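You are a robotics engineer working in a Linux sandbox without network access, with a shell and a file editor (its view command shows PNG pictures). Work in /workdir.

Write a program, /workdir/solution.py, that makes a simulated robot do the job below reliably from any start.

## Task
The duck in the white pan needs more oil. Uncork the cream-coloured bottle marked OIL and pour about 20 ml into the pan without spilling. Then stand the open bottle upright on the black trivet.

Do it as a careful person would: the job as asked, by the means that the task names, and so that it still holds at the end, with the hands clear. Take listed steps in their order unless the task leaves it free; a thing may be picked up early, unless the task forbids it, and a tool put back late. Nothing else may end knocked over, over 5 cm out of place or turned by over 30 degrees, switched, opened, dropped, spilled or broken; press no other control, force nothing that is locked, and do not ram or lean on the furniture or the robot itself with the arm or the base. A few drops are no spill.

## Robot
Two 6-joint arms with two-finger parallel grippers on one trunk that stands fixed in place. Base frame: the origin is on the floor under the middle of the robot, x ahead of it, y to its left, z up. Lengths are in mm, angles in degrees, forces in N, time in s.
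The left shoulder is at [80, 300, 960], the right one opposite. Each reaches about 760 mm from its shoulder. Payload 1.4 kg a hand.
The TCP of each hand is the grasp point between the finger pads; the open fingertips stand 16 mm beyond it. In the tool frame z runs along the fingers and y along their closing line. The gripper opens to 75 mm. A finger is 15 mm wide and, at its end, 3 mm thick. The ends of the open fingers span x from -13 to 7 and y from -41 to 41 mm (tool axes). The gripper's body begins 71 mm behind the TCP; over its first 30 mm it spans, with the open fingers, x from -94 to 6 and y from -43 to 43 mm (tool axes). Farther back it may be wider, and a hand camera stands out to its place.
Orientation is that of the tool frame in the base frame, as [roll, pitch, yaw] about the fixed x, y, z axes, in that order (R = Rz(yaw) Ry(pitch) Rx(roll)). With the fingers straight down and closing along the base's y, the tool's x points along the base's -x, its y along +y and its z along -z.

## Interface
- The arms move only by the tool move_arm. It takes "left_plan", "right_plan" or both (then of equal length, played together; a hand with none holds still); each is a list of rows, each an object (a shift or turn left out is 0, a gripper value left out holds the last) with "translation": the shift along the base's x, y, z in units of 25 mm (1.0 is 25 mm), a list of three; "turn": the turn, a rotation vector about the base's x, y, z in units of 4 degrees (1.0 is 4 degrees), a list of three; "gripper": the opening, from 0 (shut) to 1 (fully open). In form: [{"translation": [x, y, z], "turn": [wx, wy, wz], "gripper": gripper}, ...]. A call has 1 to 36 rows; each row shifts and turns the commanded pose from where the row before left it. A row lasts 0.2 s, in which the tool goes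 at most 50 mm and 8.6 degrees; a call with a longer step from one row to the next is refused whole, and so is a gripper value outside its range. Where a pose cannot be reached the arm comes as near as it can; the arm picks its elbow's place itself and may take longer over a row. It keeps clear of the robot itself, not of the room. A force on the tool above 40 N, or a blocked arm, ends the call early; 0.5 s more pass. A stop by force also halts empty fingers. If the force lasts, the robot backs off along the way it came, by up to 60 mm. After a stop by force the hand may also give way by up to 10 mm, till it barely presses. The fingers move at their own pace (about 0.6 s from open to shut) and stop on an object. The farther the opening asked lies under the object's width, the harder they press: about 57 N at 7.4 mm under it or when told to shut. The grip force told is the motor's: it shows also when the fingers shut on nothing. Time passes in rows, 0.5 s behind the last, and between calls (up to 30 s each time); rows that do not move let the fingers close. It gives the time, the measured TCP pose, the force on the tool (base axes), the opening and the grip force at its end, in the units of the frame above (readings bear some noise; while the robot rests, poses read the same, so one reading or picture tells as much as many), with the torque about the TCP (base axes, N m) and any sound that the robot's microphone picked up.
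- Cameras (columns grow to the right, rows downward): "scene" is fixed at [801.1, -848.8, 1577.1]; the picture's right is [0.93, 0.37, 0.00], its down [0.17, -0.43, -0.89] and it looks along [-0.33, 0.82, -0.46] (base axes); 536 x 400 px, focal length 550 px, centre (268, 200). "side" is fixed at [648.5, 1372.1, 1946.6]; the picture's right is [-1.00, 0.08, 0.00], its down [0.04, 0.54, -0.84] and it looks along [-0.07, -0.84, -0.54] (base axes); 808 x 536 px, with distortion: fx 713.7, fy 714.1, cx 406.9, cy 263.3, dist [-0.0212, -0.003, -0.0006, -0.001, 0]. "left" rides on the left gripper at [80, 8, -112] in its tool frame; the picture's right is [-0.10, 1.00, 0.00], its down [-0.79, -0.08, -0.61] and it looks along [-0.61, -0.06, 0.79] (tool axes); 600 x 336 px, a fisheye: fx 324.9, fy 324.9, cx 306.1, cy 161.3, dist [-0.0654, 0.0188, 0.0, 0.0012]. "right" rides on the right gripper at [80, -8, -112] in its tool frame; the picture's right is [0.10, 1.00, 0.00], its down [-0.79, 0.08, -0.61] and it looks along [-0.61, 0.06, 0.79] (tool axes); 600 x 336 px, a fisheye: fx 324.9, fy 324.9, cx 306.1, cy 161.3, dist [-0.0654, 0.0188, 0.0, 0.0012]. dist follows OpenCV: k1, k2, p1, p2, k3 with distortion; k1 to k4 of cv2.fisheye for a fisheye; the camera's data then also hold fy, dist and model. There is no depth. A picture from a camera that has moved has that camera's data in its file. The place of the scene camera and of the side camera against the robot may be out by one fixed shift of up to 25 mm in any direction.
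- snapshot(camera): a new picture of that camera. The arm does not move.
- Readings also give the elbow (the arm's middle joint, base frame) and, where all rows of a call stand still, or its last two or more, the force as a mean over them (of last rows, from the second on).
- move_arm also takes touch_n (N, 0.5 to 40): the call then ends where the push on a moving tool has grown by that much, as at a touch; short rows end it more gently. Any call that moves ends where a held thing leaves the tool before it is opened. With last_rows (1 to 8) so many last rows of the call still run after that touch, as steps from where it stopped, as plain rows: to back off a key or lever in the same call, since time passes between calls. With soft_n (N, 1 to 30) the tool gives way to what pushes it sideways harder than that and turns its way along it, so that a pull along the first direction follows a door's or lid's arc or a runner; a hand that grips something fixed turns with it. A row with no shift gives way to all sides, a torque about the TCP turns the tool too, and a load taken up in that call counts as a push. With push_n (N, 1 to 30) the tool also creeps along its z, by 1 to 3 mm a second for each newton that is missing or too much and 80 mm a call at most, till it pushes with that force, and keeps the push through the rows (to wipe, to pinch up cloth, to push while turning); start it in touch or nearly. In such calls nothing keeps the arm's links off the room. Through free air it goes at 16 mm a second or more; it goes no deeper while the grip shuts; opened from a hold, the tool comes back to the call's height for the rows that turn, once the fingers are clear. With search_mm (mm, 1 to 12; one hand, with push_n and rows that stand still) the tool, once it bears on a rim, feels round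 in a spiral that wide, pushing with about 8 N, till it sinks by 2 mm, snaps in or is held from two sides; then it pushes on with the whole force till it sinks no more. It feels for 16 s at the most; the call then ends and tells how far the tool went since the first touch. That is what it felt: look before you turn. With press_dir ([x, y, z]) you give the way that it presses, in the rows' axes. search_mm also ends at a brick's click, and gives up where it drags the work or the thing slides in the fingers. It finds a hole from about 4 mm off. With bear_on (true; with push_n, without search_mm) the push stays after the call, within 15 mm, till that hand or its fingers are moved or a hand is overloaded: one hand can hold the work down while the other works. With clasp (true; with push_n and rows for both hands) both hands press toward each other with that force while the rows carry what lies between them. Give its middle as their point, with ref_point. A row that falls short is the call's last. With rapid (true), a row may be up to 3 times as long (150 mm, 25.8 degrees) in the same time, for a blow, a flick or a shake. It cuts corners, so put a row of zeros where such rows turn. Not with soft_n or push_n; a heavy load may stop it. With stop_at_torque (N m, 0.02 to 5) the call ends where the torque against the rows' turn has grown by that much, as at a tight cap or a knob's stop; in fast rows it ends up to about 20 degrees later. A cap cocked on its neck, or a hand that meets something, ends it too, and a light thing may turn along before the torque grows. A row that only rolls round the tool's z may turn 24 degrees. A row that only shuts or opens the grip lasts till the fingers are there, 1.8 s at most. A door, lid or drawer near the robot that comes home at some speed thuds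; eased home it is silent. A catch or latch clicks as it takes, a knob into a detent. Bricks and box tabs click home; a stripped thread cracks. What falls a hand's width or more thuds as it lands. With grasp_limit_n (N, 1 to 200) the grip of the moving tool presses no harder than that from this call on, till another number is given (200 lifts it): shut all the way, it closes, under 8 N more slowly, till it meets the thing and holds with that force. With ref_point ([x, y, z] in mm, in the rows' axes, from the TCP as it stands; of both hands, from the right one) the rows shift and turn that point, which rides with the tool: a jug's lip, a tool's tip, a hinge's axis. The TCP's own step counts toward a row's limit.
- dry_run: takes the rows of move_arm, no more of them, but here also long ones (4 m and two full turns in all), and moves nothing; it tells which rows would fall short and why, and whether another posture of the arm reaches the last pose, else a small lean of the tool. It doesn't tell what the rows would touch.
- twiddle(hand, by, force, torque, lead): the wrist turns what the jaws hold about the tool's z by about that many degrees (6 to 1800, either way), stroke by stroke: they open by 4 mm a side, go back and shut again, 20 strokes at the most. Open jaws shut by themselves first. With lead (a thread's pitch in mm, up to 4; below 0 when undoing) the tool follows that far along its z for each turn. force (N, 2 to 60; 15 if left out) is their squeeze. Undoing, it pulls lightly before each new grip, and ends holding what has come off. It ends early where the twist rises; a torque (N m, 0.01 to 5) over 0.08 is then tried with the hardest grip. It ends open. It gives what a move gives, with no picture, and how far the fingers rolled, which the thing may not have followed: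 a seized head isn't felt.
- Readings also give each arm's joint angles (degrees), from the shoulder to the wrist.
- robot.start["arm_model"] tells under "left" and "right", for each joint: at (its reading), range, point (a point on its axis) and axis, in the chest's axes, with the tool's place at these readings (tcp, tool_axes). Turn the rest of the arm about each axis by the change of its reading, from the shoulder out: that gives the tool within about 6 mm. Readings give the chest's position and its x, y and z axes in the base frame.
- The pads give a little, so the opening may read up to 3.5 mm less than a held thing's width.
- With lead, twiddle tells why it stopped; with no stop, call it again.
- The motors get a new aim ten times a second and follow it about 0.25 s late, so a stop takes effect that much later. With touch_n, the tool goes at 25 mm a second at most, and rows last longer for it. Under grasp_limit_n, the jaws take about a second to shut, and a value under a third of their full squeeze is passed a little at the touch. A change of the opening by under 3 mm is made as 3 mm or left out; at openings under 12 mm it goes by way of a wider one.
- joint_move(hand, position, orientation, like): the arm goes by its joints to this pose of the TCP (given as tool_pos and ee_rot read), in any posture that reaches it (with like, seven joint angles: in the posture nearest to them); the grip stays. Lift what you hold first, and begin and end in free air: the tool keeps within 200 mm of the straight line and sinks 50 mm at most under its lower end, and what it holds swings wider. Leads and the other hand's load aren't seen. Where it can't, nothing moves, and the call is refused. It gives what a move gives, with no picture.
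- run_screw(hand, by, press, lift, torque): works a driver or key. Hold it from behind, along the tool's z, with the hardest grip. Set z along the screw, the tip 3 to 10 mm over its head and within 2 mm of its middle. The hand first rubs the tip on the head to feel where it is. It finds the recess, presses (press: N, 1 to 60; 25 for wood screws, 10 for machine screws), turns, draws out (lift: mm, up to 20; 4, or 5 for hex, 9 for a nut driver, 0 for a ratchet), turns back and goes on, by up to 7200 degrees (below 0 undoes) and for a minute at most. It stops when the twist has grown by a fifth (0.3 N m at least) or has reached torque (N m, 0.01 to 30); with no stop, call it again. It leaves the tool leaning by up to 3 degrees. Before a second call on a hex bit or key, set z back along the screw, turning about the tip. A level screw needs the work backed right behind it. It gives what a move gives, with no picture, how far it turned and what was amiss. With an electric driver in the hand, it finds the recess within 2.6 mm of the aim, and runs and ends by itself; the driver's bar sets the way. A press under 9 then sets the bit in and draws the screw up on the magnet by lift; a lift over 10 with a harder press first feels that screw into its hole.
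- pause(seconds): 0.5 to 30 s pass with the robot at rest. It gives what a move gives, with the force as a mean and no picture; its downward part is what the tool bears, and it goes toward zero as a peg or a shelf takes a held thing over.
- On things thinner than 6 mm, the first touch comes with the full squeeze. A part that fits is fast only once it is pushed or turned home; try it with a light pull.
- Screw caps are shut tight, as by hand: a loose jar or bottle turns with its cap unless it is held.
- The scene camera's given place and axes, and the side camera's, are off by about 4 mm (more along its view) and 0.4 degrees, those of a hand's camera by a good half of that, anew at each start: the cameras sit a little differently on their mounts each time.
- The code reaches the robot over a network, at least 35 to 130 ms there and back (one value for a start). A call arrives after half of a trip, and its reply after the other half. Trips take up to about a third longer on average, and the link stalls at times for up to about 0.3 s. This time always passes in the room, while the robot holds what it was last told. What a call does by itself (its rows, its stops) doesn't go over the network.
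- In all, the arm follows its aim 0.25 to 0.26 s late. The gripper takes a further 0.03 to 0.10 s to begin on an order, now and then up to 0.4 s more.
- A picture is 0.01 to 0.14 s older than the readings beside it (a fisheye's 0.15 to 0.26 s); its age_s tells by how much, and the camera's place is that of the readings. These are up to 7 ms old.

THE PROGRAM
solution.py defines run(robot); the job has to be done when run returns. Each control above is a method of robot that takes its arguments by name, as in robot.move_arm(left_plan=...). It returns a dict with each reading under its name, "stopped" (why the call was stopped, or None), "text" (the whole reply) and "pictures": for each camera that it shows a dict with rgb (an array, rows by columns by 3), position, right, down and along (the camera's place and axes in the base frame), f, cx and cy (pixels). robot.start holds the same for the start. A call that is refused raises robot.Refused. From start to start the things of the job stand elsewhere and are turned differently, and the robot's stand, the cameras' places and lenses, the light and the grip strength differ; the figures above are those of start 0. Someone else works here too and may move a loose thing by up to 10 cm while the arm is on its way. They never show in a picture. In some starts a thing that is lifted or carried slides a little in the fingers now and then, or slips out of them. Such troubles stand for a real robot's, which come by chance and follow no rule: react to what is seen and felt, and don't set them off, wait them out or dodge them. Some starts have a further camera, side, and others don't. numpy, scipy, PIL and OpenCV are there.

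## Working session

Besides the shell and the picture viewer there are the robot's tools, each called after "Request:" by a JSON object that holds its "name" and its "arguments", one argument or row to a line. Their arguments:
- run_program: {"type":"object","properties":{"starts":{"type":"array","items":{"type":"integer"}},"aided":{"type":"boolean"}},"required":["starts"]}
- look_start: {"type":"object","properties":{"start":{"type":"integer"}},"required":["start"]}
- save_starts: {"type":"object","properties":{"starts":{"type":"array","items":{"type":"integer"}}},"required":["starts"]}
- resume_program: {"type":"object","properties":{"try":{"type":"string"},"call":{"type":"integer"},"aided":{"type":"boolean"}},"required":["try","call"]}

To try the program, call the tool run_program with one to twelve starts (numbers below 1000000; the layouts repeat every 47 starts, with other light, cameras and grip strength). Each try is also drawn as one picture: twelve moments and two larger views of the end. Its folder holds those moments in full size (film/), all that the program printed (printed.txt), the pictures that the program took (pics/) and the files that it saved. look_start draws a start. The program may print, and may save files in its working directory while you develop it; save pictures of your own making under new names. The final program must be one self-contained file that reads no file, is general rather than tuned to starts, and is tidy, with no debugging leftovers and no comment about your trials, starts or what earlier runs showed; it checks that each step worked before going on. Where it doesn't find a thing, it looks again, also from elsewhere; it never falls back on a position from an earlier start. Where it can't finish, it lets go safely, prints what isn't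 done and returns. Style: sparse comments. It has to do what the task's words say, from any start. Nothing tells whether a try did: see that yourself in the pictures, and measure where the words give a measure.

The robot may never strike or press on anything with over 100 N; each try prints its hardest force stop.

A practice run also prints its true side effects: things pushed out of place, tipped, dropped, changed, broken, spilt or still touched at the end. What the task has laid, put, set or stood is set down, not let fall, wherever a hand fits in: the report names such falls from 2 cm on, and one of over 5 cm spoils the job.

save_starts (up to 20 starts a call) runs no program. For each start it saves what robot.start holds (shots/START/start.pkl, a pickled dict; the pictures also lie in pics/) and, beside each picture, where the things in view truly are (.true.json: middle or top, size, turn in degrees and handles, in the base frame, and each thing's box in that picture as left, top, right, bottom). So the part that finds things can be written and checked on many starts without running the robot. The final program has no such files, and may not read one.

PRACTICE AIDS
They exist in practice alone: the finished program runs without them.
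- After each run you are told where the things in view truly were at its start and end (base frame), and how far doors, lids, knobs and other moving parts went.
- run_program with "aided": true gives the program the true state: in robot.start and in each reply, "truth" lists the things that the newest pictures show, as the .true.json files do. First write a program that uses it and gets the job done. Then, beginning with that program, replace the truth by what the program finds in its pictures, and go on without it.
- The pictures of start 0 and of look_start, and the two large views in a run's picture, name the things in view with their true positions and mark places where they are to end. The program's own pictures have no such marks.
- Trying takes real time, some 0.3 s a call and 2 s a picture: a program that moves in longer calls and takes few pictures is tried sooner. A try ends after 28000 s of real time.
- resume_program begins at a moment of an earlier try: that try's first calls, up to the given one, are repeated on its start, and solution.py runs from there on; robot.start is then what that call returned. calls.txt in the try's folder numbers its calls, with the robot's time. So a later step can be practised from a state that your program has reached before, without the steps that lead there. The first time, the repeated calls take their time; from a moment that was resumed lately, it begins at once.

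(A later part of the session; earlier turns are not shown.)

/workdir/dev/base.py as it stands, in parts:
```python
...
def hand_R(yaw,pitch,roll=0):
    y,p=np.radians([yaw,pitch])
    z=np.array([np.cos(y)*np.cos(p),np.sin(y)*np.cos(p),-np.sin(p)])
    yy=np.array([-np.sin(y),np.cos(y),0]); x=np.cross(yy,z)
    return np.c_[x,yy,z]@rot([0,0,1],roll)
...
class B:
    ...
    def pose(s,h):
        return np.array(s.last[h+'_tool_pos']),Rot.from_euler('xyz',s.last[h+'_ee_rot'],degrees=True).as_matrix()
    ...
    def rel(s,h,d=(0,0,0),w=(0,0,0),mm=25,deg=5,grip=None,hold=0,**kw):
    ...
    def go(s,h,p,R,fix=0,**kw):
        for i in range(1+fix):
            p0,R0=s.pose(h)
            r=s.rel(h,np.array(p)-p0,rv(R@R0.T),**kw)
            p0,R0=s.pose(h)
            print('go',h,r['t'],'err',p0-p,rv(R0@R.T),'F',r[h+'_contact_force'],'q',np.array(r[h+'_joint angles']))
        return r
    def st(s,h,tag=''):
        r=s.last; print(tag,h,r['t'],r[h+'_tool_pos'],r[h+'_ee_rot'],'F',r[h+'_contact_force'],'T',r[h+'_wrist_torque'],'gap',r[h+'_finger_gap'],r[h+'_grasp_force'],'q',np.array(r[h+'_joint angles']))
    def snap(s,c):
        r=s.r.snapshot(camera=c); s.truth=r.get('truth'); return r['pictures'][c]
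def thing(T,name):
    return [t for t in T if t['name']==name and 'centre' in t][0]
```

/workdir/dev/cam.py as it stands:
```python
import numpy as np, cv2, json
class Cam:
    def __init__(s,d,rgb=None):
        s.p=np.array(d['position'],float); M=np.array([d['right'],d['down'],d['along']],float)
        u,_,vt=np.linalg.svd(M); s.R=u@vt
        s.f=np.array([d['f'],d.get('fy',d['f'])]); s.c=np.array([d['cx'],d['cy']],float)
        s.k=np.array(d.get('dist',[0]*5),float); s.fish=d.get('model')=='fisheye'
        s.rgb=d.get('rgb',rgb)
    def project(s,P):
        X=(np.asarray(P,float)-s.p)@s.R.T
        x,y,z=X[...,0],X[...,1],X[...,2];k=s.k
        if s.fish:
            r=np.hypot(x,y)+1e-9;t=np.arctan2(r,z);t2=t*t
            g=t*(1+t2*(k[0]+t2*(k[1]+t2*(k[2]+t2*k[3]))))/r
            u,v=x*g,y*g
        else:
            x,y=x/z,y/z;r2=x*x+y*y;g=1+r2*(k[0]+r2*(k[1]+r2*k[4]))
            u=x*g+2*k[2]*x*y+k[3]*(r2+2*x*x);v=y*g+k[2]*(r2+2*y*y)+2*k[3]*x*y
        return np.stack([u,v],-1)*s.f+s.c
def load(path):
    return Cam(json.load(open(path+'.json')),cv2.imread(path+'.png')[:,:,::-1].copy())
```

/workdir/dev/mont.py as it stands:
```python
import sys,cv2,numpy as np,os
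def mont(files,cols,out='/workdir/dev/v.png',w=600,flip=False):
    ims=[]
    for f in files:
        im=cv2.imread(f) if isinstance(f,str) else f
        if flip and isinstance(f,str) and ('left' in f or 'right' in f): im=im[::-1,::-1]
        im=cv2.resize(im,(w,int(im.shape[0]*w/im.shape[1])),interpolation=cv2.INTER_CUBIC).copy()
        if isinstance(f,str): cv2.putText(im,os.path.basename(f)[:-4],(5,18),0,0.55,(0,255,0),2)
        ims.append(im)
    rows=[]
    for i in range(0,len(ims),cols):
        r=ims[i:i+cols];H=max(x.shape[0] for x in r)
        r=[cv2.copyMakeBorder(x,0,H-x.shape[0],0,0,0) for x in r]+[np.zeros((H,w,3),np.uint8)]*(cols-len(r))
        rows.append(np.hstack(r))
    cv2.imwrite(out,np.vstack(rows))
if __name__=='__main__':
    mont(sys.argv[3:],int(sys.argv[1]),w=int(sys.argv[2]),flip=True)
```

Request:
{"name": "run_program", "arguments": {
  "starts": [1],
  "aided": true
}}

```text
start 1: the program ran to its end; ended at 46 s after 46 calls; force stops 0; side effects: oil is still touched; picture: runs/006_start1/film.png
truly, at the start (base frame, mm): oil bottle middle [414.0, -125.0, 976.0], turned -96.0 degrees; shallow casserole pan middle [770.0, -110.0, 934.0], turned -90.0 degrees; trivet top [418.0, 130.0, 918.0], turned 164.0 degrees; trivet middle [418.0, 130.0, 909.0], turned 164.0 degrees; cork stopper middle [414.0, -125.0, 1055.0], turned -96.0 degrees; top drawer unit drawer middle [640.0, 350.0, 777.0], slid to 0.0 (shut 0.0, open 635.0); steel mixing bowl middle [715.0, 400.0, 950.0], turned -90.0 degrees; slotted turner middle [758.0, 217.0, 916.0], turned -2.0 degrees; hob power key middle [624.0, 10.0, 905.0], slid to -0.0 (shut 0.0, open 2.0)
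truly, at the end (base frame, mm): oil bottle middle [447.0, 19.0, 1018.0], turned -29.0 degrees; shallow casserole pan middle [770.0, -110.0, 934.0], turned -90.0 degrees; trivet top [418.0, 130.0, 918.0], turned 164.0 degrees; cork stopper middle [439.0, 16.0, 1097.0], turned -29.0 degrees; trivet middle [418.0, 130.0, 909.0], turned 164.0 degrees; hob power key middle [624.0, 10.0, 905.0], slid to -0.0 (shut 0.0, open 2.0); minus key middle [624.0, -35.0, 905.0], slid to -0.0 (shut 0.0, open 2.0); plus key middle [624.0, -75.0, 905.0], slid to -0.0 (shut 0.0, open 2.0); duck piece middle [668.0, -46.0, 924.0], turned -90.0 degrees; left zone key middle [624.0, -140.0, 905.0], slid to -0.0 (shut 0.0, open 2.0); duck piece middle [698.0, -7.0, 924.0], turned -90.0 degrees; duck piece middle [691.0, -44.0, 920.0], turned -90.0 degrees; duck piece middle [706.0, -34.0, 920.0], turned -90.0 degrees; duck piece middle [685.0, -107.0, 919.0], turned -90.0 degrees; duck piece middle [665.0, -136.0, 921.0], turned -90.0 degrees; duck piece middle [729.0, 2.0, 925.0], turned -90.0 degrees
truly, parts that move: top drawer unit drawer slides from 0 (shut) to 635 (open) mm: 0 at the start, 0 to 0 on the way, 0 at the end; hob power key slides from 0 (shut) to 2 (open) mm: -0 at the start, -0 to -0 on the way, -0 at the end; right zone key slides from 0 (shut) to 2 (open) mm: -0 at the start, -0 to -0 on the way, -0 at the end; middle zone key slides from 0 (shut) to 2 (open) mm: -0 at the start, -0 to -0 on the way, -0 at the end; left zone key slides from 0 (shut) to 2 (open) mm: -0 at the start, -0 to -0 on the way, -0 at the end; plus key slides from 0 (shut) to 2 (open) mm: -0 at the start, -0 to -0 on the way, -0 at the end; minus key slides from 0 (shut) to 2 (open) mm: -0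 at the start, -0 to -0 on the way, -0 at the end
 41.1 [434.8, -18.7, 1114.0] [-174.7, 45.9, 122.4] F [-4.9, 8.0, -6.6] T [0.0, 0.07, -0.04] gap 0.0 40.1 q [ 34.7  28.2   0.   46.4  63.5  68.8 -16.8]
 right 41.1 [446.4, 18.0, 1024.3] [-177.2, 78.8, -115.2] F [-0.7, -5.9, -2.2] T [0.44, -0.04, 0.05] gap 48.2 51.8 q [ 30.1   8.8   0.  119.4 -25.1  58.8  -7.4]
 left 41.8 [434.7, -18.7, 1116.1] [-174.4, 45.4, 122.6] F [-7.1, 9.0, -6.6] T [-0.1, 0.04, 0.02] gap 0.0 39.9 q [ 34.7  29.4   0.   43.7  65.5  68.7 -16.9]
 right 41.8 [446.6, 18.2, 1025.5] [-176.5, 79.0, -114.4] F [-1.1, -5.4, -3.2] T [0.38, 0.01, 0.02] gap 48.2 52.0 q [ 30.1   8.8   0.  119.4 -25.4  58.8  -7.4]
 left 42.6 [434.5, -18.7, 1119.0] [-174.1, 45.1, 122.8] F [-4.5, 6.8, -7.8] T [-0.05, 0.1, -0.05] gap 0.0 40.1 q [ 34.7  30.8   0.   40.3  67.8  68.7 -16.8]
 right 42.6 [447.1, 19.0, 1027.9] [-174.7, 79.5, -112.6] F [0.2, -4.8, -3.5] T [0.43, -0.06, 0.08] gap 48.2 51.7 q [ 30.1   8.8   0.  119.3 -25.9  58.7  -7.4]
 left 43.3 [435.2, -20.4, 1126.7] [-174.2, 45.6, 122.6] F [-6.1, 9.0, -7.7] T [-0.07, -0.02, -0.08] gap 0.0 40.4 q [ 34.8  32.7   0.   35.3  70.4  68.5 -16.8]
 right 43.3 [446.7, 21.1, 1030.3] [-173.3, 79.9, -110.9] F [0.1, -5.9, -3.5] T [0.39, -0.02, 0.02] gap 48.2 51.8 q [ 30.3   8.8   0.  119.2 -26.2  58.6  -7.4]
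 left 44.1 [435.6, -20.6, 1130.1] [-174.2, 45.2, 122.7] F [-3.4, 7.1, -7.3] T [0.03, 0.08, 0.01] gap 0.0 40.3 q [ 34.8  35.5   0.   29.3  74.   68.7 -16.8]
 right 44.1 [446.8, 21.2, 1031.1] [-172.5, 80.1, -110.1] F [-0.9, -4.2, -2.9] T [0.29, -0.08, -0.01] gap 48.2 52.0 q [ 30.3   8.8   0.  119.2 -26.4  58.6  -7.4]
 left 44.8 [435.8, -20.4, 1132.4] [-174.1, 44.8, 122.8] F [-2.5, 6.1, -5.1] T [-0.01, -0.01, -0.01] gap 0.0 39.9 q [ 34.8  38.5   0.   22.8  77.9  68.8 -16.8]
 right 44.8 [447.1, 21.6, 1032.0] [-171.3, 80.2, -108.8] F [-0.9, -4.0, -3.1] T [0.22, -0.03, -0.02] gap 48.2 52.2 q [ 30.3   8.8   0.  119.1 -26.6  58.5  -7.5]
 left 45.6 [435.8, -20.0, 1135.4] [-174.3, 45.0, 122.9] F [2.1, 3.9, -1.2] T [0.1, 0.15, -0.01] gap 0.0 39.5 q [ 34.8  39.9   0.   19.3  79.7  69.  -16.7]
 right 45.6 [447.6, 21.8, 1033.1] [-170.2, 80.4, -107.7] F [-0.1, -4.6, -2.2] T [0.28, -0.13, -0.07] gap 48.2 52.3 q [ 30.4   8.8   0.  119.1 -26.7  58.5  -7.5]
[{'name': 'oil bottle', 'centre': [447.0, 19.0, 1018.0], 'size': [49.0, 43.0, 152.0], 'yaw': -29.0, 'tilt': 6, 'foot_top_z': [939.0, 1097.0]}, {'name': 'cork stopper', 'centre': [439.0, 16.0, 1097.0], 'size': [27.0, 27.0, 27.0], 'yaw': -29.0, 'tilt': 6, 'foot_top_z': [1082.0, 1113.0]}]
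```

```bash
cd /workdir; D=$(ls -d runs/* | tail -1); head -32 $D/printed.txt; python3 dev/mont.py 3 600 $(ls $D/pics/*.png | grep -v /000_ | tail -9)
```

```text
go right 2.4 err [ 1.2 -2.3  0.6] [-0.2  0.6 -0.2] F [-1.3, -2.3, -0.3] q [-22.2 -17.5   0.   96.9  63.2  76.5 -17.5]
go right 4.1 err [-0.8  2.8  1.2] [ 0.1 -0.3  0.9] F [0.8, -0.2, 3.2] q [ 20.3 -37.8   0.  116.4  47.5 105.7  11.4]
go right 6.3 err [0.6 1.  1.2] [ 0.8 -0.5 -0.4] F [0.1, -0.1, 3.0] q [ 54.5 -16.    0.  145.  -16.3 148.7  20.5]
go right 7.2 err [-0.3 -0.7 -0.9] [ 0.  -0.  -0.4] F [-0.4, -1.5, -1.0] q [ 54.4 -16.    0.  145.  -15.4 148.6  20.5]
cork [295.  190.2] 39.0 [ 420.  -127.7 1060.5] guess [ 414.  -125.  1060.5]
go right 8.0 err [-1.2  2.1  1.7] [-0.  -0.2 -0. ] F [-1.1, 2.7, 2.6] q [ 51.  -11.8   0.  146.5 -23.7 145.2  17.5]
go right 9.8 err [-2.4 -3.9 -6.9] [-0.7  0.5 -0. ] F [-4.0, -1.8, 0.9] q [ 41.7  -4.    0.  142.9 -30.7 136.5  12.6]
go right 10.5 err [0.8 0.7 0.6] [-0.1 -0.1  0.3] F [-1.3, -2.0, -3.1] q [ 41.9  -4.1   0.  141.5 -30.1 136.3  12.6]
grip right 12.3 [423.7, -126.5, 985.7] [179.2, 78.2, 173.4] F [-1.5, -0.9, 0.5] T [0.05, -0.03, -0.02] gap 48.3 52.4 q [ 41.8  -4.    0.  141.2 -29.9 136.3  12.8]
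go right 13.7 err [ -4.4  -3.9 -21.4] [-2.6  3.   0.5] F [-0.7, -0.2, -5.5] q [ 41.8  -8.    0.  136.9 -17.5 136.   12.7]
lifted right 13.7 [417.6, -131.8, 1002.1] [-168.6, 75.0, -174.4] F [-0.7, -0.2, -5.5] T [0.13, -0.1, -0.04] gap 48.3 52.3 q [ 41.8  -8.    0.  136.9 -17.5 136.   12.7]
go right 17.3 err [-1.7  0.5  0.3] [ 1.3  5.1 -1. ] F [-6.6, -3.5, -4.1] q [ 31.8   8.6   0.  118.8 -22.1  57.7  -3. ]
go right 18.2 err [ 2.1 -0.2  3.6] [0.2 0.2 0.3] F [-2.7, -1.1, -1.4] q [ 31.7   8.6   0.  118.9 -23.3  57.2  -7.5]
station right 18.2 [432.1, 29.8, 1023.6] [178.5, 78.1, -116.2] F [-2.7, -1.1, -1.4] T [0.0, 0.03, -0.06] gap 48.3 51.9 q [ 31.7   8.6   0.  118.9 -23.3  57.2  -7.5]
go left 22.2 err [-1.6  0.9  0.3] [-0.1  0.1  0.5] F [-3.0, 0.4, -2.7] q [ 22.3  -2.1   0.   88.   50.7  62.3 -25.9]
go left 23.1 err [ 0.4 -0.4 -1.8] [-0.   0.2 -0. ] F [-2.1, 0.4, -2.4] q [ 22.3  -1.5   0.   87.7  50.8  61.9 -26.4]
cork [309.7 134.6] 38.0 [ 434.7   18.3 1087.5] guess [ 430.   30. 1097.]
[{'name': 'oil bottle', 'centre': [428.0, 28.0, 1011.0], 'size': [49.0, 43.0, 152.0], 'yaw': -25.0, 'tilt': 1, 'foot_top_z': [934.0, 1088.0]}, {'name': 'cork stopper', 'centre': [427.0, 30.0, 1090.0], 'size': [27.0, 27.0, 27.0], 'yaw': -25.0, 'tilt': 1, 'foot_top_z': [1076.0, 1104.0]}]
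go left 25.1 err [-1.3  2.4  2.3] [ 0.1 -0.4 -0.5] F [-2.7, 2.7, -2.3] q [ 28.    6.3   0.   83.6  44.6  66.  -22.5]
go left 26.1 err [1.  1.  1.9] [ 0.1 -0.1  0.3] F [-3.6, 3.2, -1.5] q [ 28.2   6.9   0.   83.2  44.4  66.5 -21.6]
cork [310.5 152.7] 43.0 [ 450.9   -8.3 1086.4] guess [ 434.7   18.3 1087.5]
go left 28.7 err [ 6.5 17.2  1.4] [ 1.4 -0.6  2.1] F [-4.2, 8.7, -1.6] q [ 31.4  19.1   0.   67.4  47.2  71.  -18.9]
go left 30.0 err [ 8.5 13.6  0.4] [ 1.6 -0.9  1.9] F [1.0, 10.3, 1.7] q [ 31.8  19.9   0.   66.6  47.1  71.4 -19. ]
go left 31.4 err [ 9.6  9.9 -1.2] [ 1.7 -1.2  1.6] F [-0.1, 14.6, -0.8] q [ 32.1  20.4   0.   66.4  46.7  71.6 -19.2]
cork [272.5 142.3] 67.0 [ 444.7    4.2 1084.5] guess [ 450.9   -8.3 1086.4]
grip left 33.5 [446.0, -10.0, 1084.9] [179.8, 48.7, 119.8] F [-2.5, 8.8, 1.3] T [0.05, -0.07, -0.1] gap 0.0 40.3 q [ 33.9  20.5   0.   66.7  47.2  70.8 -18. ]
 left 34.3 [446.1, -10.2, 1085.1] [-179.6, 48.3, 120.4] F [-5.7, 9.3, -3.0] T [-0.01, -0.13, 0.01] gap 0.0 40.2 q [ 33.9  21.1   0.   65.5  48.2  70.8 -17.8]
 right 34.3 [445.0, 9.4, 1009.4] [174.6, 75.1, -124.5] F [0.0, -7.7, -1.5] T [0.49, 0.07, 0.03] gap 48.3 52.4 q [ 29.6   8.8   0.  119.5 -21.1  59.7  -7.5]
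 left 35.0 [445.8, -10.1, 1085.6] [-179.0, 47.7, 121.0] F [-5.9, 10.6, -3.9] T [0.02, -0.17, 0.03] gap 0.0 40.0 q [ 33.9  21.9   0.   63.9  49.7  70.8 -17.6]
 right 35.0 [445.1, 9.4, 1009.5] [174.7, 75.2, -124.4] F [-1.1, -6.5, -2.0] T [0.42, 0.12, 0.0] gap 48.3 52.6 q [ 29.6   8.8   0.  119.5 -21.1  59.7  -7.5]
 left 35.8 [445.3, -10.5, 1088.5] [-178.5, 47.2, 121.3] F [-7.3, 11.6, -6.2] T [0.0, -0.18, 0.04] gap 0.0 39.9 q [ 33.9  22.6   0.   61.8  51.5  70.7 -17.5]
 right 35.8 [446.0, 10.1, 1011.8] [175.9, 75.8, -123.2] F [0.2, -7.3, -2.4] T [0.37, 0.12, 0.0] gap 48.3 52.1 q [ 29.6   8.8   0.  119.5 -21.8  59.7  -7.5]
```

View /workdir/dev/v.png

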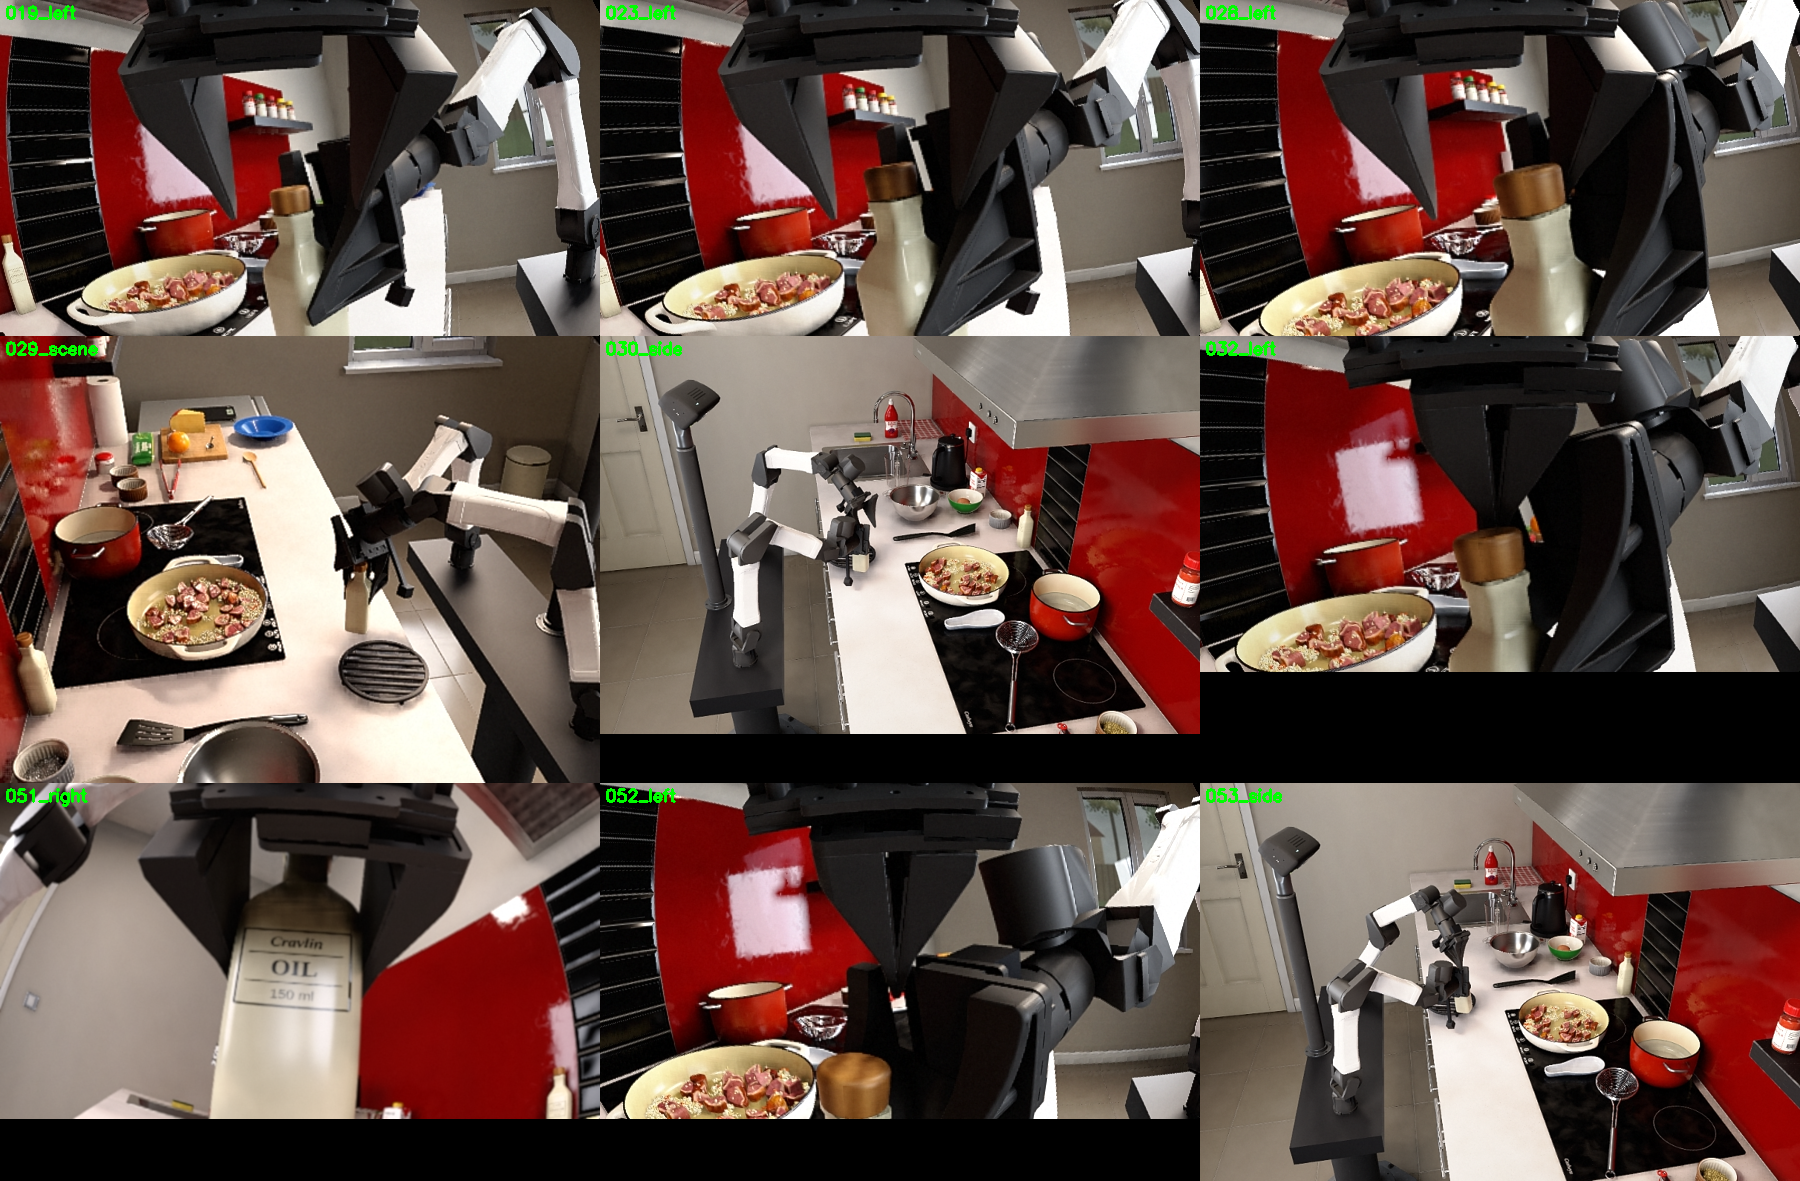

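```bash
cd /workdir; python3 - <<'E'
import cv2,numpy as np
np.set_printoptions(precision=2,suppress=True,linewidth=250)
im=cv2.imread('runs/006_start1/pics/023_left.png')[:,:,::-1].astype(float)
for x in range(276,342,3): print(x,im[152,x],np.log((im[152,x,1:]+4)/(im[152,x,0]+4)))
import json,pickle
for i in range(40):
    s=pickle.load(open(f'shots/{i}/start.pkl','rb'));o=''
    for c in('scene','side'):
        T={t['name']:t for t in json.load(open(f'shots/{i}/pics/000_{c}.true.json'))['things'] if 'box' in t}
        if 'cork stopper' in T:
            b=T['cork stopper']['box']; p=s['pictures'][c]['rgb'][b[1]+2:b[1]+(b[3]-b[1])*2//3+1,b[0]+2:b[2]-1].reshape(-1,3).astype(float)
            m=np.median(p,0); o+=f'{c} {b[2]-b[0]:2d}px {m} {m[1:]/m[0]}   '
    print(i,o)
ims=[]
for f,(x,y) in (('006_start1/pics/019_left',(310,135)),('006_start1/pics/023_left',(310,152)),('006_start1/pics/028_left',(272,142)),('004_start1/pics/054_right',(285,235))):
    im=cv2.imread('runs/'+f+'.png')[max(0,y-110):y+50,x-55:x+55][::-1,::-1]; ims.append(cv2.resize(im,(440,640),interpolation=cv2.INTER_CUBIC))
cv2.imwrite('dev/v.png',np.hstack(ims))
E
```

```text
276 [174. 169. 162.] [-0.03 -0.07]
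279 [1. 0. 0.] [-0.22 -0.22]
282 [10.  6.  4.] [-0.34 -0.56]
285 [24. 10.  3.] [-0.69 -1.39]
288 [28. 10.  1.] [-0.83 -1.86]
291 [47. 23. 10.] [-0.64 -1.29]
294 [68. 42. 23.] [-0.45 -0.98]
297 [77. 49. 27.] [-0.42 -0.96]
300 [74. 43. 21.] [-0.51 -1.14]
303 [70. 39. 17.] [-0.54 -1.26]
306 [69. 36. 13.] [-0.6  -1.46]
309 [77. 42. 14.] [-0.57 -1.5 ]
312 [98. 59. 24.] [-0.48 -1.29]
315 [91. 54. 20.] [-0.49 -1.38]
318 [80. 44. 16.] [-0.56 -1.44]
321 [63. 30.  9.] [-0.68 -1.64]
324 [54. 24.  7.] [-0.73 -1.66]
327 [50. 19.  3.] [-0.85 -2.04]
330 [59. 26.  6.] [-0.74 -1.84]
333 [81. 30. 13.] [-0.92 -1.61]
336 [153.  10.   7.] [-2.42 -2.66]
339 [161.   7.   5.] [-2.71 -2.91]
0 scene 15px [189.5 132.5  76. ] [0.7 0.4]   side 11px [182.5 135.5  92. ] [0.74 0.5 ]   
1 scene 11px [222.  167.5 122. ] [0.75 0.55]   side 11px [197.  135.5  70.5] [0.69 0.36]   
2 scene 12px [168. 117.  61.] [0.7  0.36]   side 14px [170. 118.  59.] [0.69 0.35]   
3 scene  8px [167.  117.5  71.5] [0.7  0.43]   side 15px [157.  109.5  63. ] [0.7 0.4]   
4 scene 11px [195.5 139.5  90.5] [0.71 0.46]   side 11px [198.5 139.5  74.5] [0.7  0.38]   
5 scene 16px [206.  138.   72.5] [0.67 0.35]   side 14px [225.5 178.5 136. ] [0.79 0.6 ]   
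6 scene 10px [134.  88.  56.] [0.66 0.42]   side 18px [225. 180. 140.] [0.8  0.62]   
7 scene 12px [132. 104.  72.] [0.79 0.55]   side 18px [162. 110.  62.] [0.68 0.38]   
8 scene 15px [184. 128.  69.] [0.7  0.38]   side 14px [205. 162. 121.] [0.79 0.59]   
9 scene 11px [138.   93.5  60. ] [0.68 0.43]   side 12px [253.  209.  150.5] [0.83 0.59]   
10 scene 11px [189.  118.5  51. ] [0.63 0.27]   side 19px [204. 151. 102.] [0.74 0.5 ]   
11 scene 13px [210.  147.5  82.5] [0.7  0.39]   side 19px [221.5 183.  141. ] [0.83 0.64]   
12 scene 12px [168. 119.  63.] [0.71 0.38]   side 18px [223. 175. 133.] [0.78 0.6 ]   
13 scene 12px [181. 129.  83.] [0.71 0.46]   side 18px [211.5 154.   95.5] [0.73 0.45]   
14 scene 15px [186.  126.5  66. ] [0.68 0.35]   side 17px [200. 137.  74.] [0.69 0.37]   
15 scene  9px [189.5 149.  115. ] [0.79 0.61]   side 18px [208.5 153.  102.5] [0.73 0.49]   
16 scene  8px [184.5 130.   71.5] [0.7  0.39]   side 15px [191.5 136.5  70.5] [0.71 0.37]   
17 scene 12px [185. 135.  75.] [0.73 0.41]   side 17px [197.  157.5 122. ] [0.8  0.62]   
18 scene 13px [212.5 175.5 130. ] [0.83 0.61]   side 21px [198. 149.  91.] [0.75 0.46]   
19 scene 10px [166. 106.  46.] [0.64 0.28]   side 11px [212.  136.   66.5] [0.64 0.31]   
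20 scene 12px [189. 132.  75.] [0.7 0.4]   side 13px [201.  149.5  99.5] [0.74 0.5 ]   
21 scene 14px [195. 138.  78.] [0.71 0.4 ]   side 18px [210. 161. 117.] [0.77 0.56]   
22 scene 14px [195.5 144.5  91. ] [0.74 0.47]   side 14px [194. 147.  93.] [0.76 0.48]   
23 scene 12px [197. 143.  87.] [0.73 0.44]   side 19px [215.5 182.  153. ] [0.84 0.71]   
24 scene 15px [166.5 124.   79.5] [0.74 0.48]   side 14px [161.  112.5  61. ] [0.7  0.38]   
25 scene 15px [186.5 131.   76. ] [0.7  0.41]   side 15px [191.5 142.5  93. ] [0.74 0.49]   
26 scene 12px [184. 127.  67.] [0.69 0.36]   side 18px [219. 161. 112.] [0.74 0.51]   
27 scene 15px [165.  112.5  59.5] [0.68 0.36]   side 14px [202.  161.5 121. ] [0.8 0.6]   
28 scene  9px [194.  133.5  76.5] [0.69 0.39]   side 21px [196. 148. 106.] [0.76 0.54]   
29 scene 11px [154. 100.  49.] [0.65 0.32]   side 19px [165.5 108.5  50. ] [0.66 0.3 ]   
30 scene 11px [191.  131.5  73. ] [0.69 0.38]   side 15px [188.5 127.5  66.5] [0.68 0.35]   
31 scene 10px [173. 129.  85.] [0.75 0.49]   side 18px [202. 151.  98.] [0.75 0.49]   
32 scene  8px [142. 108.  85.] [0.76 0.6 ]   side 18px [177. 136. 111.] [0.77 0.63]   
33 scene 14px [213.5 151.5  91. ] [0.71 0.43]   side 16px [210.5 169.  136. ] [0.8  0.65]   
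34 scene 12px [181. 131.  75.] [0.72 0.41]   side 14px [217. 172. 128.] [0.79 0.59]   
35 scene 13px [190.5 131.5  67. ] [0.69 0.35]   side 20px [203.5 142.   76. ] [0.7  0.37]   
36 scene 12px [168.  117.5  66. ] [0.7  0.39]   side 17px [201.  147.   88.5] [0.73 0.44]   
37 scene 15px [154. 104.  52.] [0.68 0.34]   side 14px [186. 142.  96.] [0.76 0.52]   
38 
39 scene 14px [191. 167. 148.] [0.87 0.77]   side 15px [184.  132.5  72. ] [0.72 0.39]   
```

View /workdir/dev/v.png

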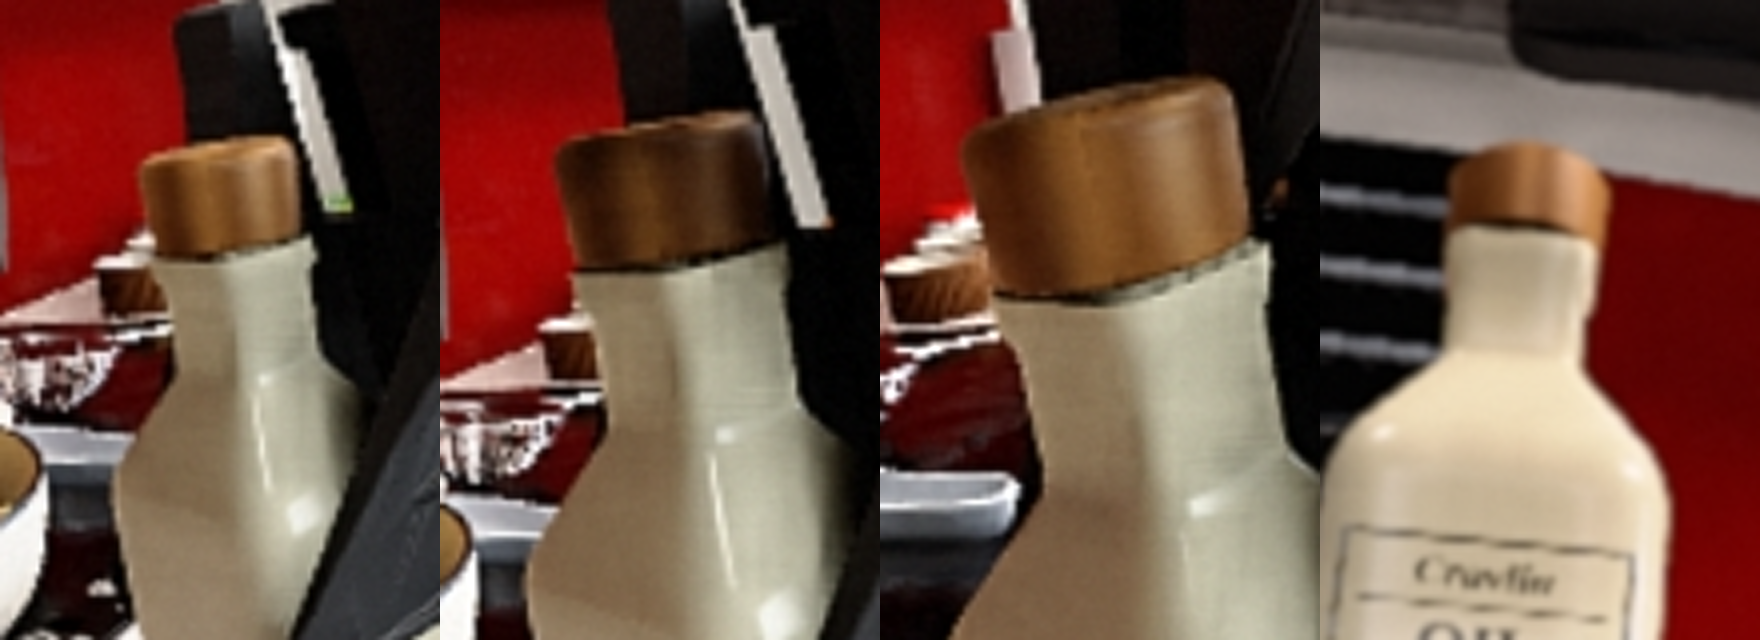

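```bash
cd /workdir; cat > dev/quick.py <<'E'
from scipy.optimize import minimize
def sig(x): return 1/(1+np.exp(-np.clip(x,-30,30)))
def corkness(rgb):
    f=rgb.astype(float)+3; a=np.log(f[...,1]/f[...,0]); b=np.log(f[...,2]/f[...,1])
    return sig((a+1.2)/0.1)*sig((-0.26-a)/0.03)*sig((-0.3-b)/0.05)
ANG=np.linspace(0,2*np.pi,24,endpoint=False)
def cork_pts(P):
    return np.vstack([np.c_[r*np.cos(ANG),r*np.sin(ANG),ANG*0+z] for r,z in((13.0,-8.3),(13.5,6),(12,8.3))])+P
def inside(poly,X,Y):
    h=cv2.convexHull(poly.astype(np.float32))[:,0].astype(float)
    e=np.roll(h,-1,0)-h; n=np.c_[-e[:,1],e[:,0]]/np.maximum(np.linalg.norm(e,axis=1),1e-9)[:,None]
    if (n[0]@(h.mean(0)-h[0]))<0: n=-n
    d=(X[...,None]-h[:,0])*n[:,0]+(Y[...,None]-h[:,1])*n[:,1]
    return np.clip(0.5+d.min(-1)/1.5,0,1)
def cork_quick(pic,guess,dbg=None):
    C=pic if isinstance(pic,Cam) else Cam(pic); m=corkness(C.rgb)-0.5
    u=C.project(cork_pts(guess)); c=u.mean(0); w,h=np.ptp(u,axis=0)
    s=cv2.boxFilter(m,-1,(int(w),int(h)))
    Y,X=np.mgrid[:m.shape[0],:m.shape[1]]
    s[np.hypot(X-c[0],Y-c[1])>1.3*w]=-1
    y,x=np.unravel_index(s.argmax(),s.shape)
    d=np.linalg.norm(guess-C.p); P0=guess+(C.R[0]*(x-c[0])+C.R[1]*(y-c[1]))*d/C.f[0]
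    sl=np.s_[max(0,int(y-h)):int(y+h),max(0,int(x-w)):int(x+w)]
    v=(P0-C.p)/np.linalg.norm(P0-C.p); A=np.array([C.R[0],C.R[1],4*v])
    r=minimize(lambda t:-(inside(C.project(cork_pts(P0+t@A)),X[sl],Y[sl])*m[sl]).sum(),np.zeros(3),method='Nelder-Mead',options=dict(initial_simplex=np.vstack([np.zeros(3),2*np.eye(3)]),xatol=0.05,fatol=0.2))
    P=P0+r.x@A; k=inside(C.project(cork_pts(P)),X[sl],Y[sl]); q=(k*(m[sl]+.5)).sum()/k.sum()
    print('cork',P,'guess',guess,'q %.2f'%q,'dist %.1f'%np.linalg.norm(P-C.p))
    if dbg is not None:
        im=cv2.resize(C.rgb[sl][:,:,::-1],None,fx=4,fy=4,interpolation=cv2.INTER_CUBIC)
        hh=cv2.convexHull((((C.project(cork_pts(P))-[sl[1].start,sl[0].start])+0.5)*4).astype(np.int32)); cv2.polylines(im,[hh],True,(0,255,0),1); dbg.append(im[::-1,::-1].copy())
    else: assert np.linalg.norm(P-guess)<30 and q>0.6
    return P
E
cat dev/base.py dev/cam.py dev/quick.py - > dev/t2.py <<'E'
import sys; sys.path.insert(0,'dev'); from mont import mont
dbg=[]
for f in ('040','044','047','050','054'): cork_quick(load(f'runs/004_start1/pics/{f}_right'),np.array([414,-125,1060.5]),dbg)
for f in ('019','023'): cork_quick(load(f'runs/006_start1/pics/{f}_left'),np.array([427,30,1095.]),dbg)
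cork_quick(load(f'runs/006_start1/pics/028_left'),np.array([440,10,1085.]),dbg)
mont(dbg,4,w=400)
E
time python3 dev/t2.py
```

```text
cork [ 423.2 -130.8 1050.3] guess [ 414.  -125.  1060.5] q 0.94 dist 228.7
cork [ 408.2 -129.5 1056. ] guess [ 414.  -125.  1060.5] q 0.90 dist 233.0
cork [ 433.6 -132.9 1057.1] guess [ 414.  -125.  1060.5] q 0.88 dist 279.8
cork [ 494.8 -133.3 1088.8] guess [ 414.  -125.  1060.5] q 0.90 dist 338.4
cork [ 546.9 -135.2 1138.1] guess [ 414.  -125.  1060.5] q 0.88 dist 369.2
cork [ 425.6   33.5 1091.3] guess [ 427.   30. 1095.] q 0.82 dist 213.0
cork [ 436.1   18.  1088.9] guess [ 427.   30. 1095.] q 0.94 dist 173.9
cork [ 440.3   10.6 1087.3] guess [ 440.   10. 1085.] q 0.84 dist 122.9
real	0m1.283s
user	0m1.309s
sys	0m0.101s
```

View /workdir/dev/v.png

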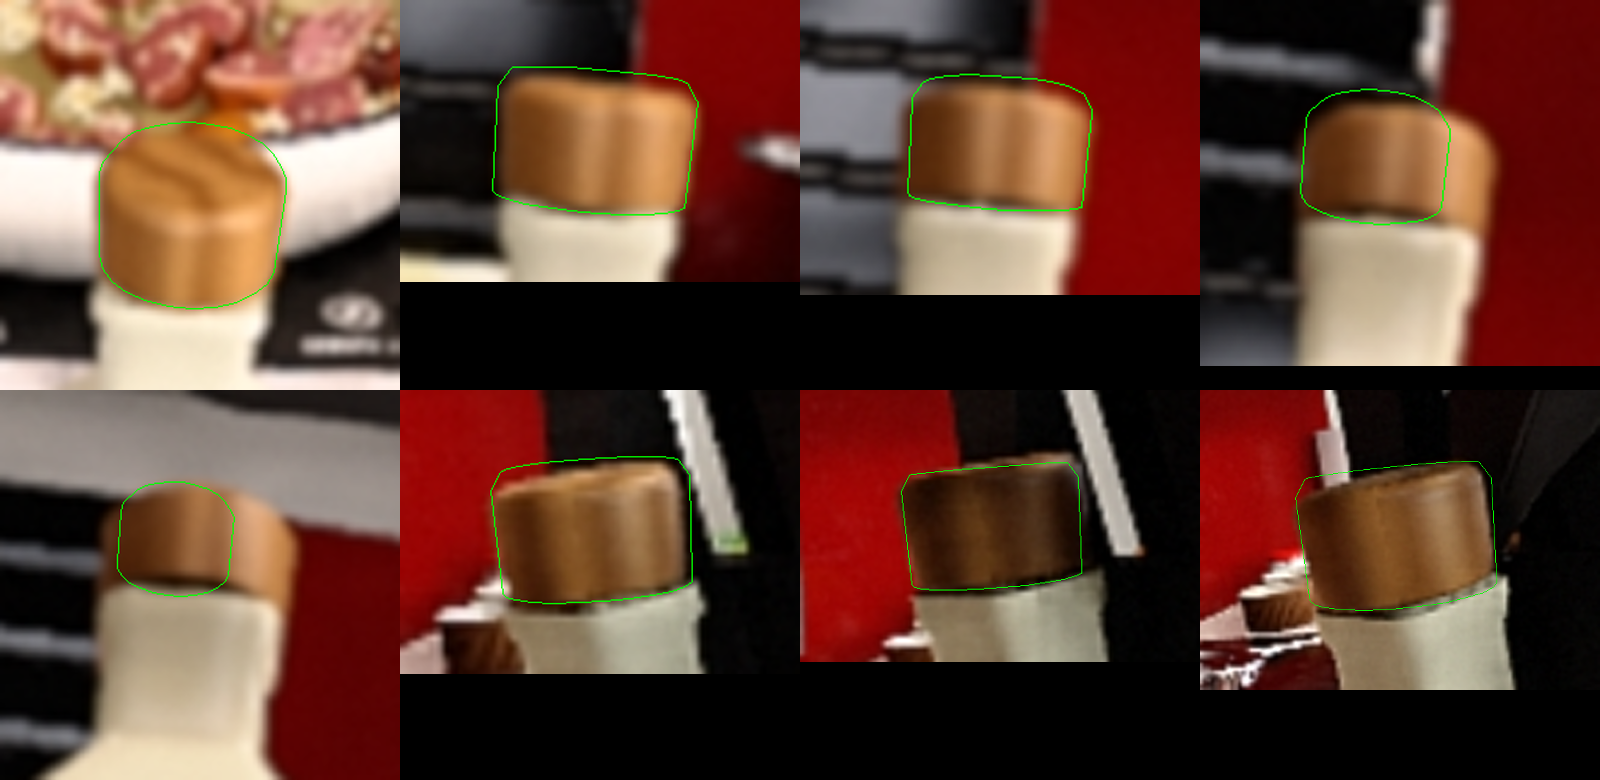

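```bash
cd /workdir; python3 - <<'E'
s=open('dev/quick.py').read()
s=s.replace("((13.0,-8.3),(13.5,6),(12,8.3))","((13.2,-7.6),(13.5,5.5),(12,7.6))").replace("*m[sl]).sum(),np.zeros(3)","*m[sl]).sum()+8*t[2]**2,np.zeros(3)").replace("sig((-0.26-a)/0.03)*sig((-0.3-b)/0.05)","sig((-0.24-a)/0.03)*sig((-0.6-a-b)/0.05)")
open('dev/quick.py','w').write(s)
E
cat dev/base.py dev/cam.py dev/quick.py - > solution.py <<'E'
def run(robot):
    b=B(robot); T=robot.start['truth']; bt=thing(T,'oil bottle'); c=np.array(bt['centre'])
    def tr(): print('   TRUE',[(t['name'],t['centre'],t['yaw'],t['tilt']) for t in b.truth if t['name'] in('oil bottle','cork stopper')])
    h='right'; ck=np.r_[c[:2],1061]
    b.go(h,[330,-380,1100],hand_R(0,50))
    b.go(h,[310,-250,1100],hand_R(0,35))
    R=hand_R(-6,12); d=np.array([np.cos(np.radians(-6)),np.sin(np.radians(-6)),0])
    tp=c-60*d; tp[2]=1000
    b.go(h,tp,R,fix=1,hold=1); P=cork_quick(b.snap(h),ck)
    g=P-[0,0,77]
    b.go(h,g-50*d,R); b.go(h,g,R,fix=1,mm=10)
    b.rel(h,grip=0,hold=4); b.st(h,'grip')
    b.go(h,g+[0,0,25],R,mm=10,fix=1); b.st(h,'lifted')
    S=np.array([440,-50,g[2]+20]); b.go(h,S,hand_R(55,12),mm=15,fix=1); b.st(h,'station')
    for i in range(9):
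        b.rel(h,[0,0,-6]); b.st(h,'down')
    ck=b.pose(h)[0]+[0,0,77]
    h='left'
    R=hand_R(-55,35); d=np.r_[R[:2,2]/np.linalg.norm(R[:2,2]),0]
    b.go(h,ck-80*d+[0,0,10],R,fix=1,hold=1,grip=0.7); P=cork_quick(b.snap(h),ck); tr()
    b.go(h,P-35*d,R,fix=1,hold=1,mm=10); P=cork_quick(b.snap(h),P)
    b.go(h,P+[0,0,3]-2*d,R,fix=2,hold=1,mm=8); P=cork_quick(b.snap(h),P); tr()
    b.rel(h,grip=0,hold=4); b.st(h,'grip'); b.snap(h); tr()
    for i in range(16):
        b.rel(h,[0,0,6]); b.st(h); b.st('right')
        if b.pose(h)[0][2]>P[2]+45: break
    b.snap('right');b.snap('left');b.snap('side'); tr()
E
```

```text
(no output)
```

Request:
{"name": "run_program", "arguments": {
  "starts": [1],
  "aided": true
}}

```text
start 1: the program crashed; ended at 7 s after 5 calls; force stops 0; side effects: none; picture: runs/007_start1/film.png
truly, at the start (base frame, mm): oil bottle middle [414.0, -125.0, 976.0], turned -96.0 degrees; shallow casserole pan middle [770.0, -110.0, 934.0], turned -90.0 degrees; trivet top [418.0, 130.0, 918.0], turned 164.0 degrees; trivet middle [418.0, 130.0, 909.0], turned 164.0 degrees; cork stopper middle [414.0, -125.0, 1055.0], turned -96.0 degrees; top drawer unit drawer middle [640.0, 350.0, 777.0], slid to 0.0 (shut 0.0, open 635.0); steel mixing bowl middle [715.0, 400.0, 950.0], turned -90.0 degrees; slotted turner middle [758.0, 217.0, 916.0], turned -2.0 degrees; hob power key middle [624.0, 10.0, 905.0], slid to -0.0 (shut 0.0, open 2.0)
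truly, at the end (base frame, mm): oil bottle middle [414.0, -125.0, 976.0], turned -96.0 degrees; shallow casserole pan middle [770.0, -110.0, 934.0], turned -90.0 degrees; trivet top [418.0, 130.0, 918.0], turned 164.0 degrees; cork stopper middle [414.0, -125.0, 1055.0], turned -96.0 degrees; trivet middle [418.0, 130.0, 909.0], turned 164.0 degrees; left zone key middle [624.0, -140.0, 905.0], slid to -0.0 (shut 0.0, open 2.0); plus key middle [624.0, -75.0, 905.0], slid to -0.0 (shut 0.0, open 2.0); middle zone key middle [624.0, -195.0, 905.0], slid to -0.0 (shut 0.0, open 2.0); minus key middle [624.0, -35.0, 905.0], slid to -0.0 (shut 0.0, open 2.0); hob power key middle [624.0, 10.0, 905.0], slid to -0.0 (shut 0.0, open 2.0); right zone key middle [624.0, -250.0, 905.0], slid to -0.0 (shut 0.0, open 2.0); duck piece middle [665.0, -136.0, 921.0], turned -90.0 degrees; duck piece middle [668.0, -46.0, 924.0], turned -90.0 degrees; duck piece middle [685.0, -107.0, 919.0], turned -90.0 degrees; duck piece middle [680.0, -190.0, 921.0], turned -90.0 degrees; duck piece middle [690.0, -154.0, 923.0], turned -90.0 degrees
truly, parts that move: top drawer unit drawer slides from 0 (shut) to 635 (open) mm: 0 at the start, 0 to 0 on the way, 0 at the end; hob power key slides from 0 (shut) to 2 (open) mm: -0 at the start, -0 to -0 on the way, -0 at the end; right zone key slides from 0 (shut) to 2 (open) mm: -0 at the start, -0 to -0 on the way, -0 at the end; middle zone key slides from 0 (shut) to 2 (open) mm: -0 at the start, -0 to -0 on the way, -0 at the end; left zone key slides from 0 (shut) to 2 (open) mm: -0 at the start, -0 to -0 on the way, -0 at the end; plus key slides from 0 (shut) to 2 (open) mm: -0 at the start, -0 to -0 on the way, -0 at the end; minus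 key slides from 0 (shut) to 2 (open) mm: -0 at the start, -0 to -0 on the way, -0 at the end
go right 2.4 err [ 1.9 -2.   0.8] [-0.1  0.4 -0.3] F [1.1, -3.2, 3.7] q [-22.2 -17.5   0.   97.   63.   76.3 -17.2]
go right 4.1 err [-1.   2.2  1.2] [ 0.2 -0.3  0.6] F [1.5, 0.0, 4.5] q [ 20.2 -37.7   0.  116.3  47.7 105.8  11.6]
go right 6.3 err [-0.1 -0.3  0.5] [ 0.5 -0.1 -0.4] F [-0.7, -1.5, 1.2] q [ 54.4 -16.3   0.  144.9 -15.3 148.5  20.7]
go right 7.2 err [ 0.3 -0.3  0. ] [-0.2  0.   0. ] F [-0.6, -0.5, 0.0] q [ 54.3 -16.1   0.  145.  -15.6 148.2  19.9]
cork [ 418.6 -128.1 1058.1] guess [ 414. -125. 1061.] q 0.53 dist 221.6
Traceback (most recent call last):
  File "solution.py", line 106, in run
    b.go(h,tp,R,fix=1,hold=1); P=cork_quick(b.snap(h),ck)
                                 ~~~~~~~~~~^^^^^^^^^^^^^^
  File "solution.py", line 96, in cork_quick
    else: assert np.linalg.norm(P-guess)<30 and q>0.6
                 ^^^^^^^^^^^^^^^^^^^^^^^^^^^^^^^^^^^^
AssertionError
```

```bash
cd /workdir; D=$(ls -d runs/* | tail -1); sed -n 8,42p $D/printed.txt|cut -c1-170; python3 dev/mont.py 3 600 $(ls $D/pics/*.png | grep -v /000_ | tail -6)
```

```text
  File "<frozen runpy>", line 88, in _run_code
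  File "solution.py", line 106, in run
    b.go(h,tp,R,fix=1,hold=1); P=cork_quick(b.snap(h),ck)
                                 ~~~~~~~~~~^^^^^^^^^^^^^^
  File "solution.py", line 96, in cork_quick
    else: assert np.linalg.norm(P-guess)<30 and q>0.6
                 ^^^^^^^^^^^^^^^^^^^^^^^^^^^^^^^^^^^^
AssertionError
```

View /workdir/dev/v.png

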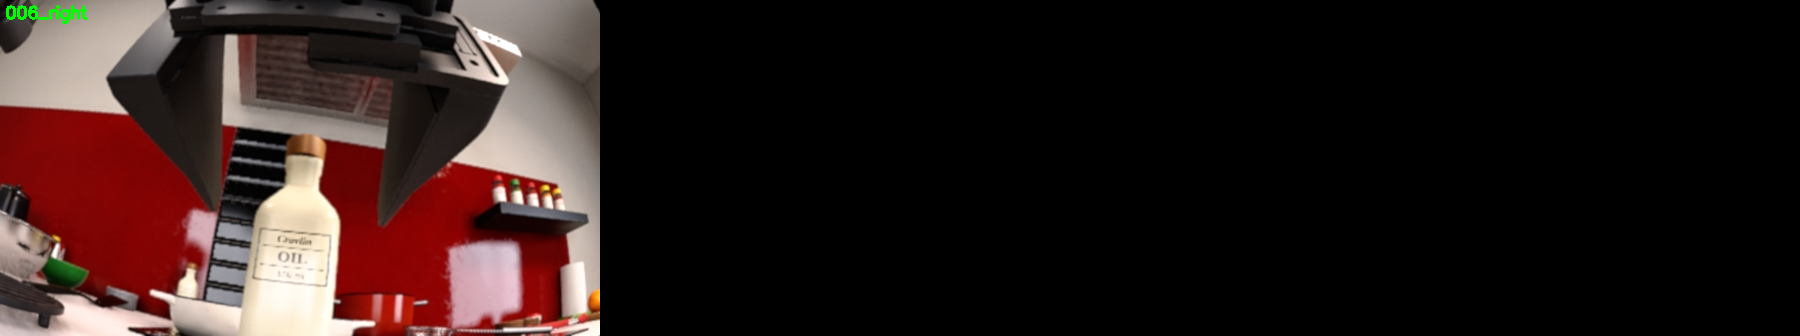

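```bash
cd /workdir; sed -i 's/q>0.6/q>0.4/' solution.py dev/quick.py
```

```text
(no output)
```

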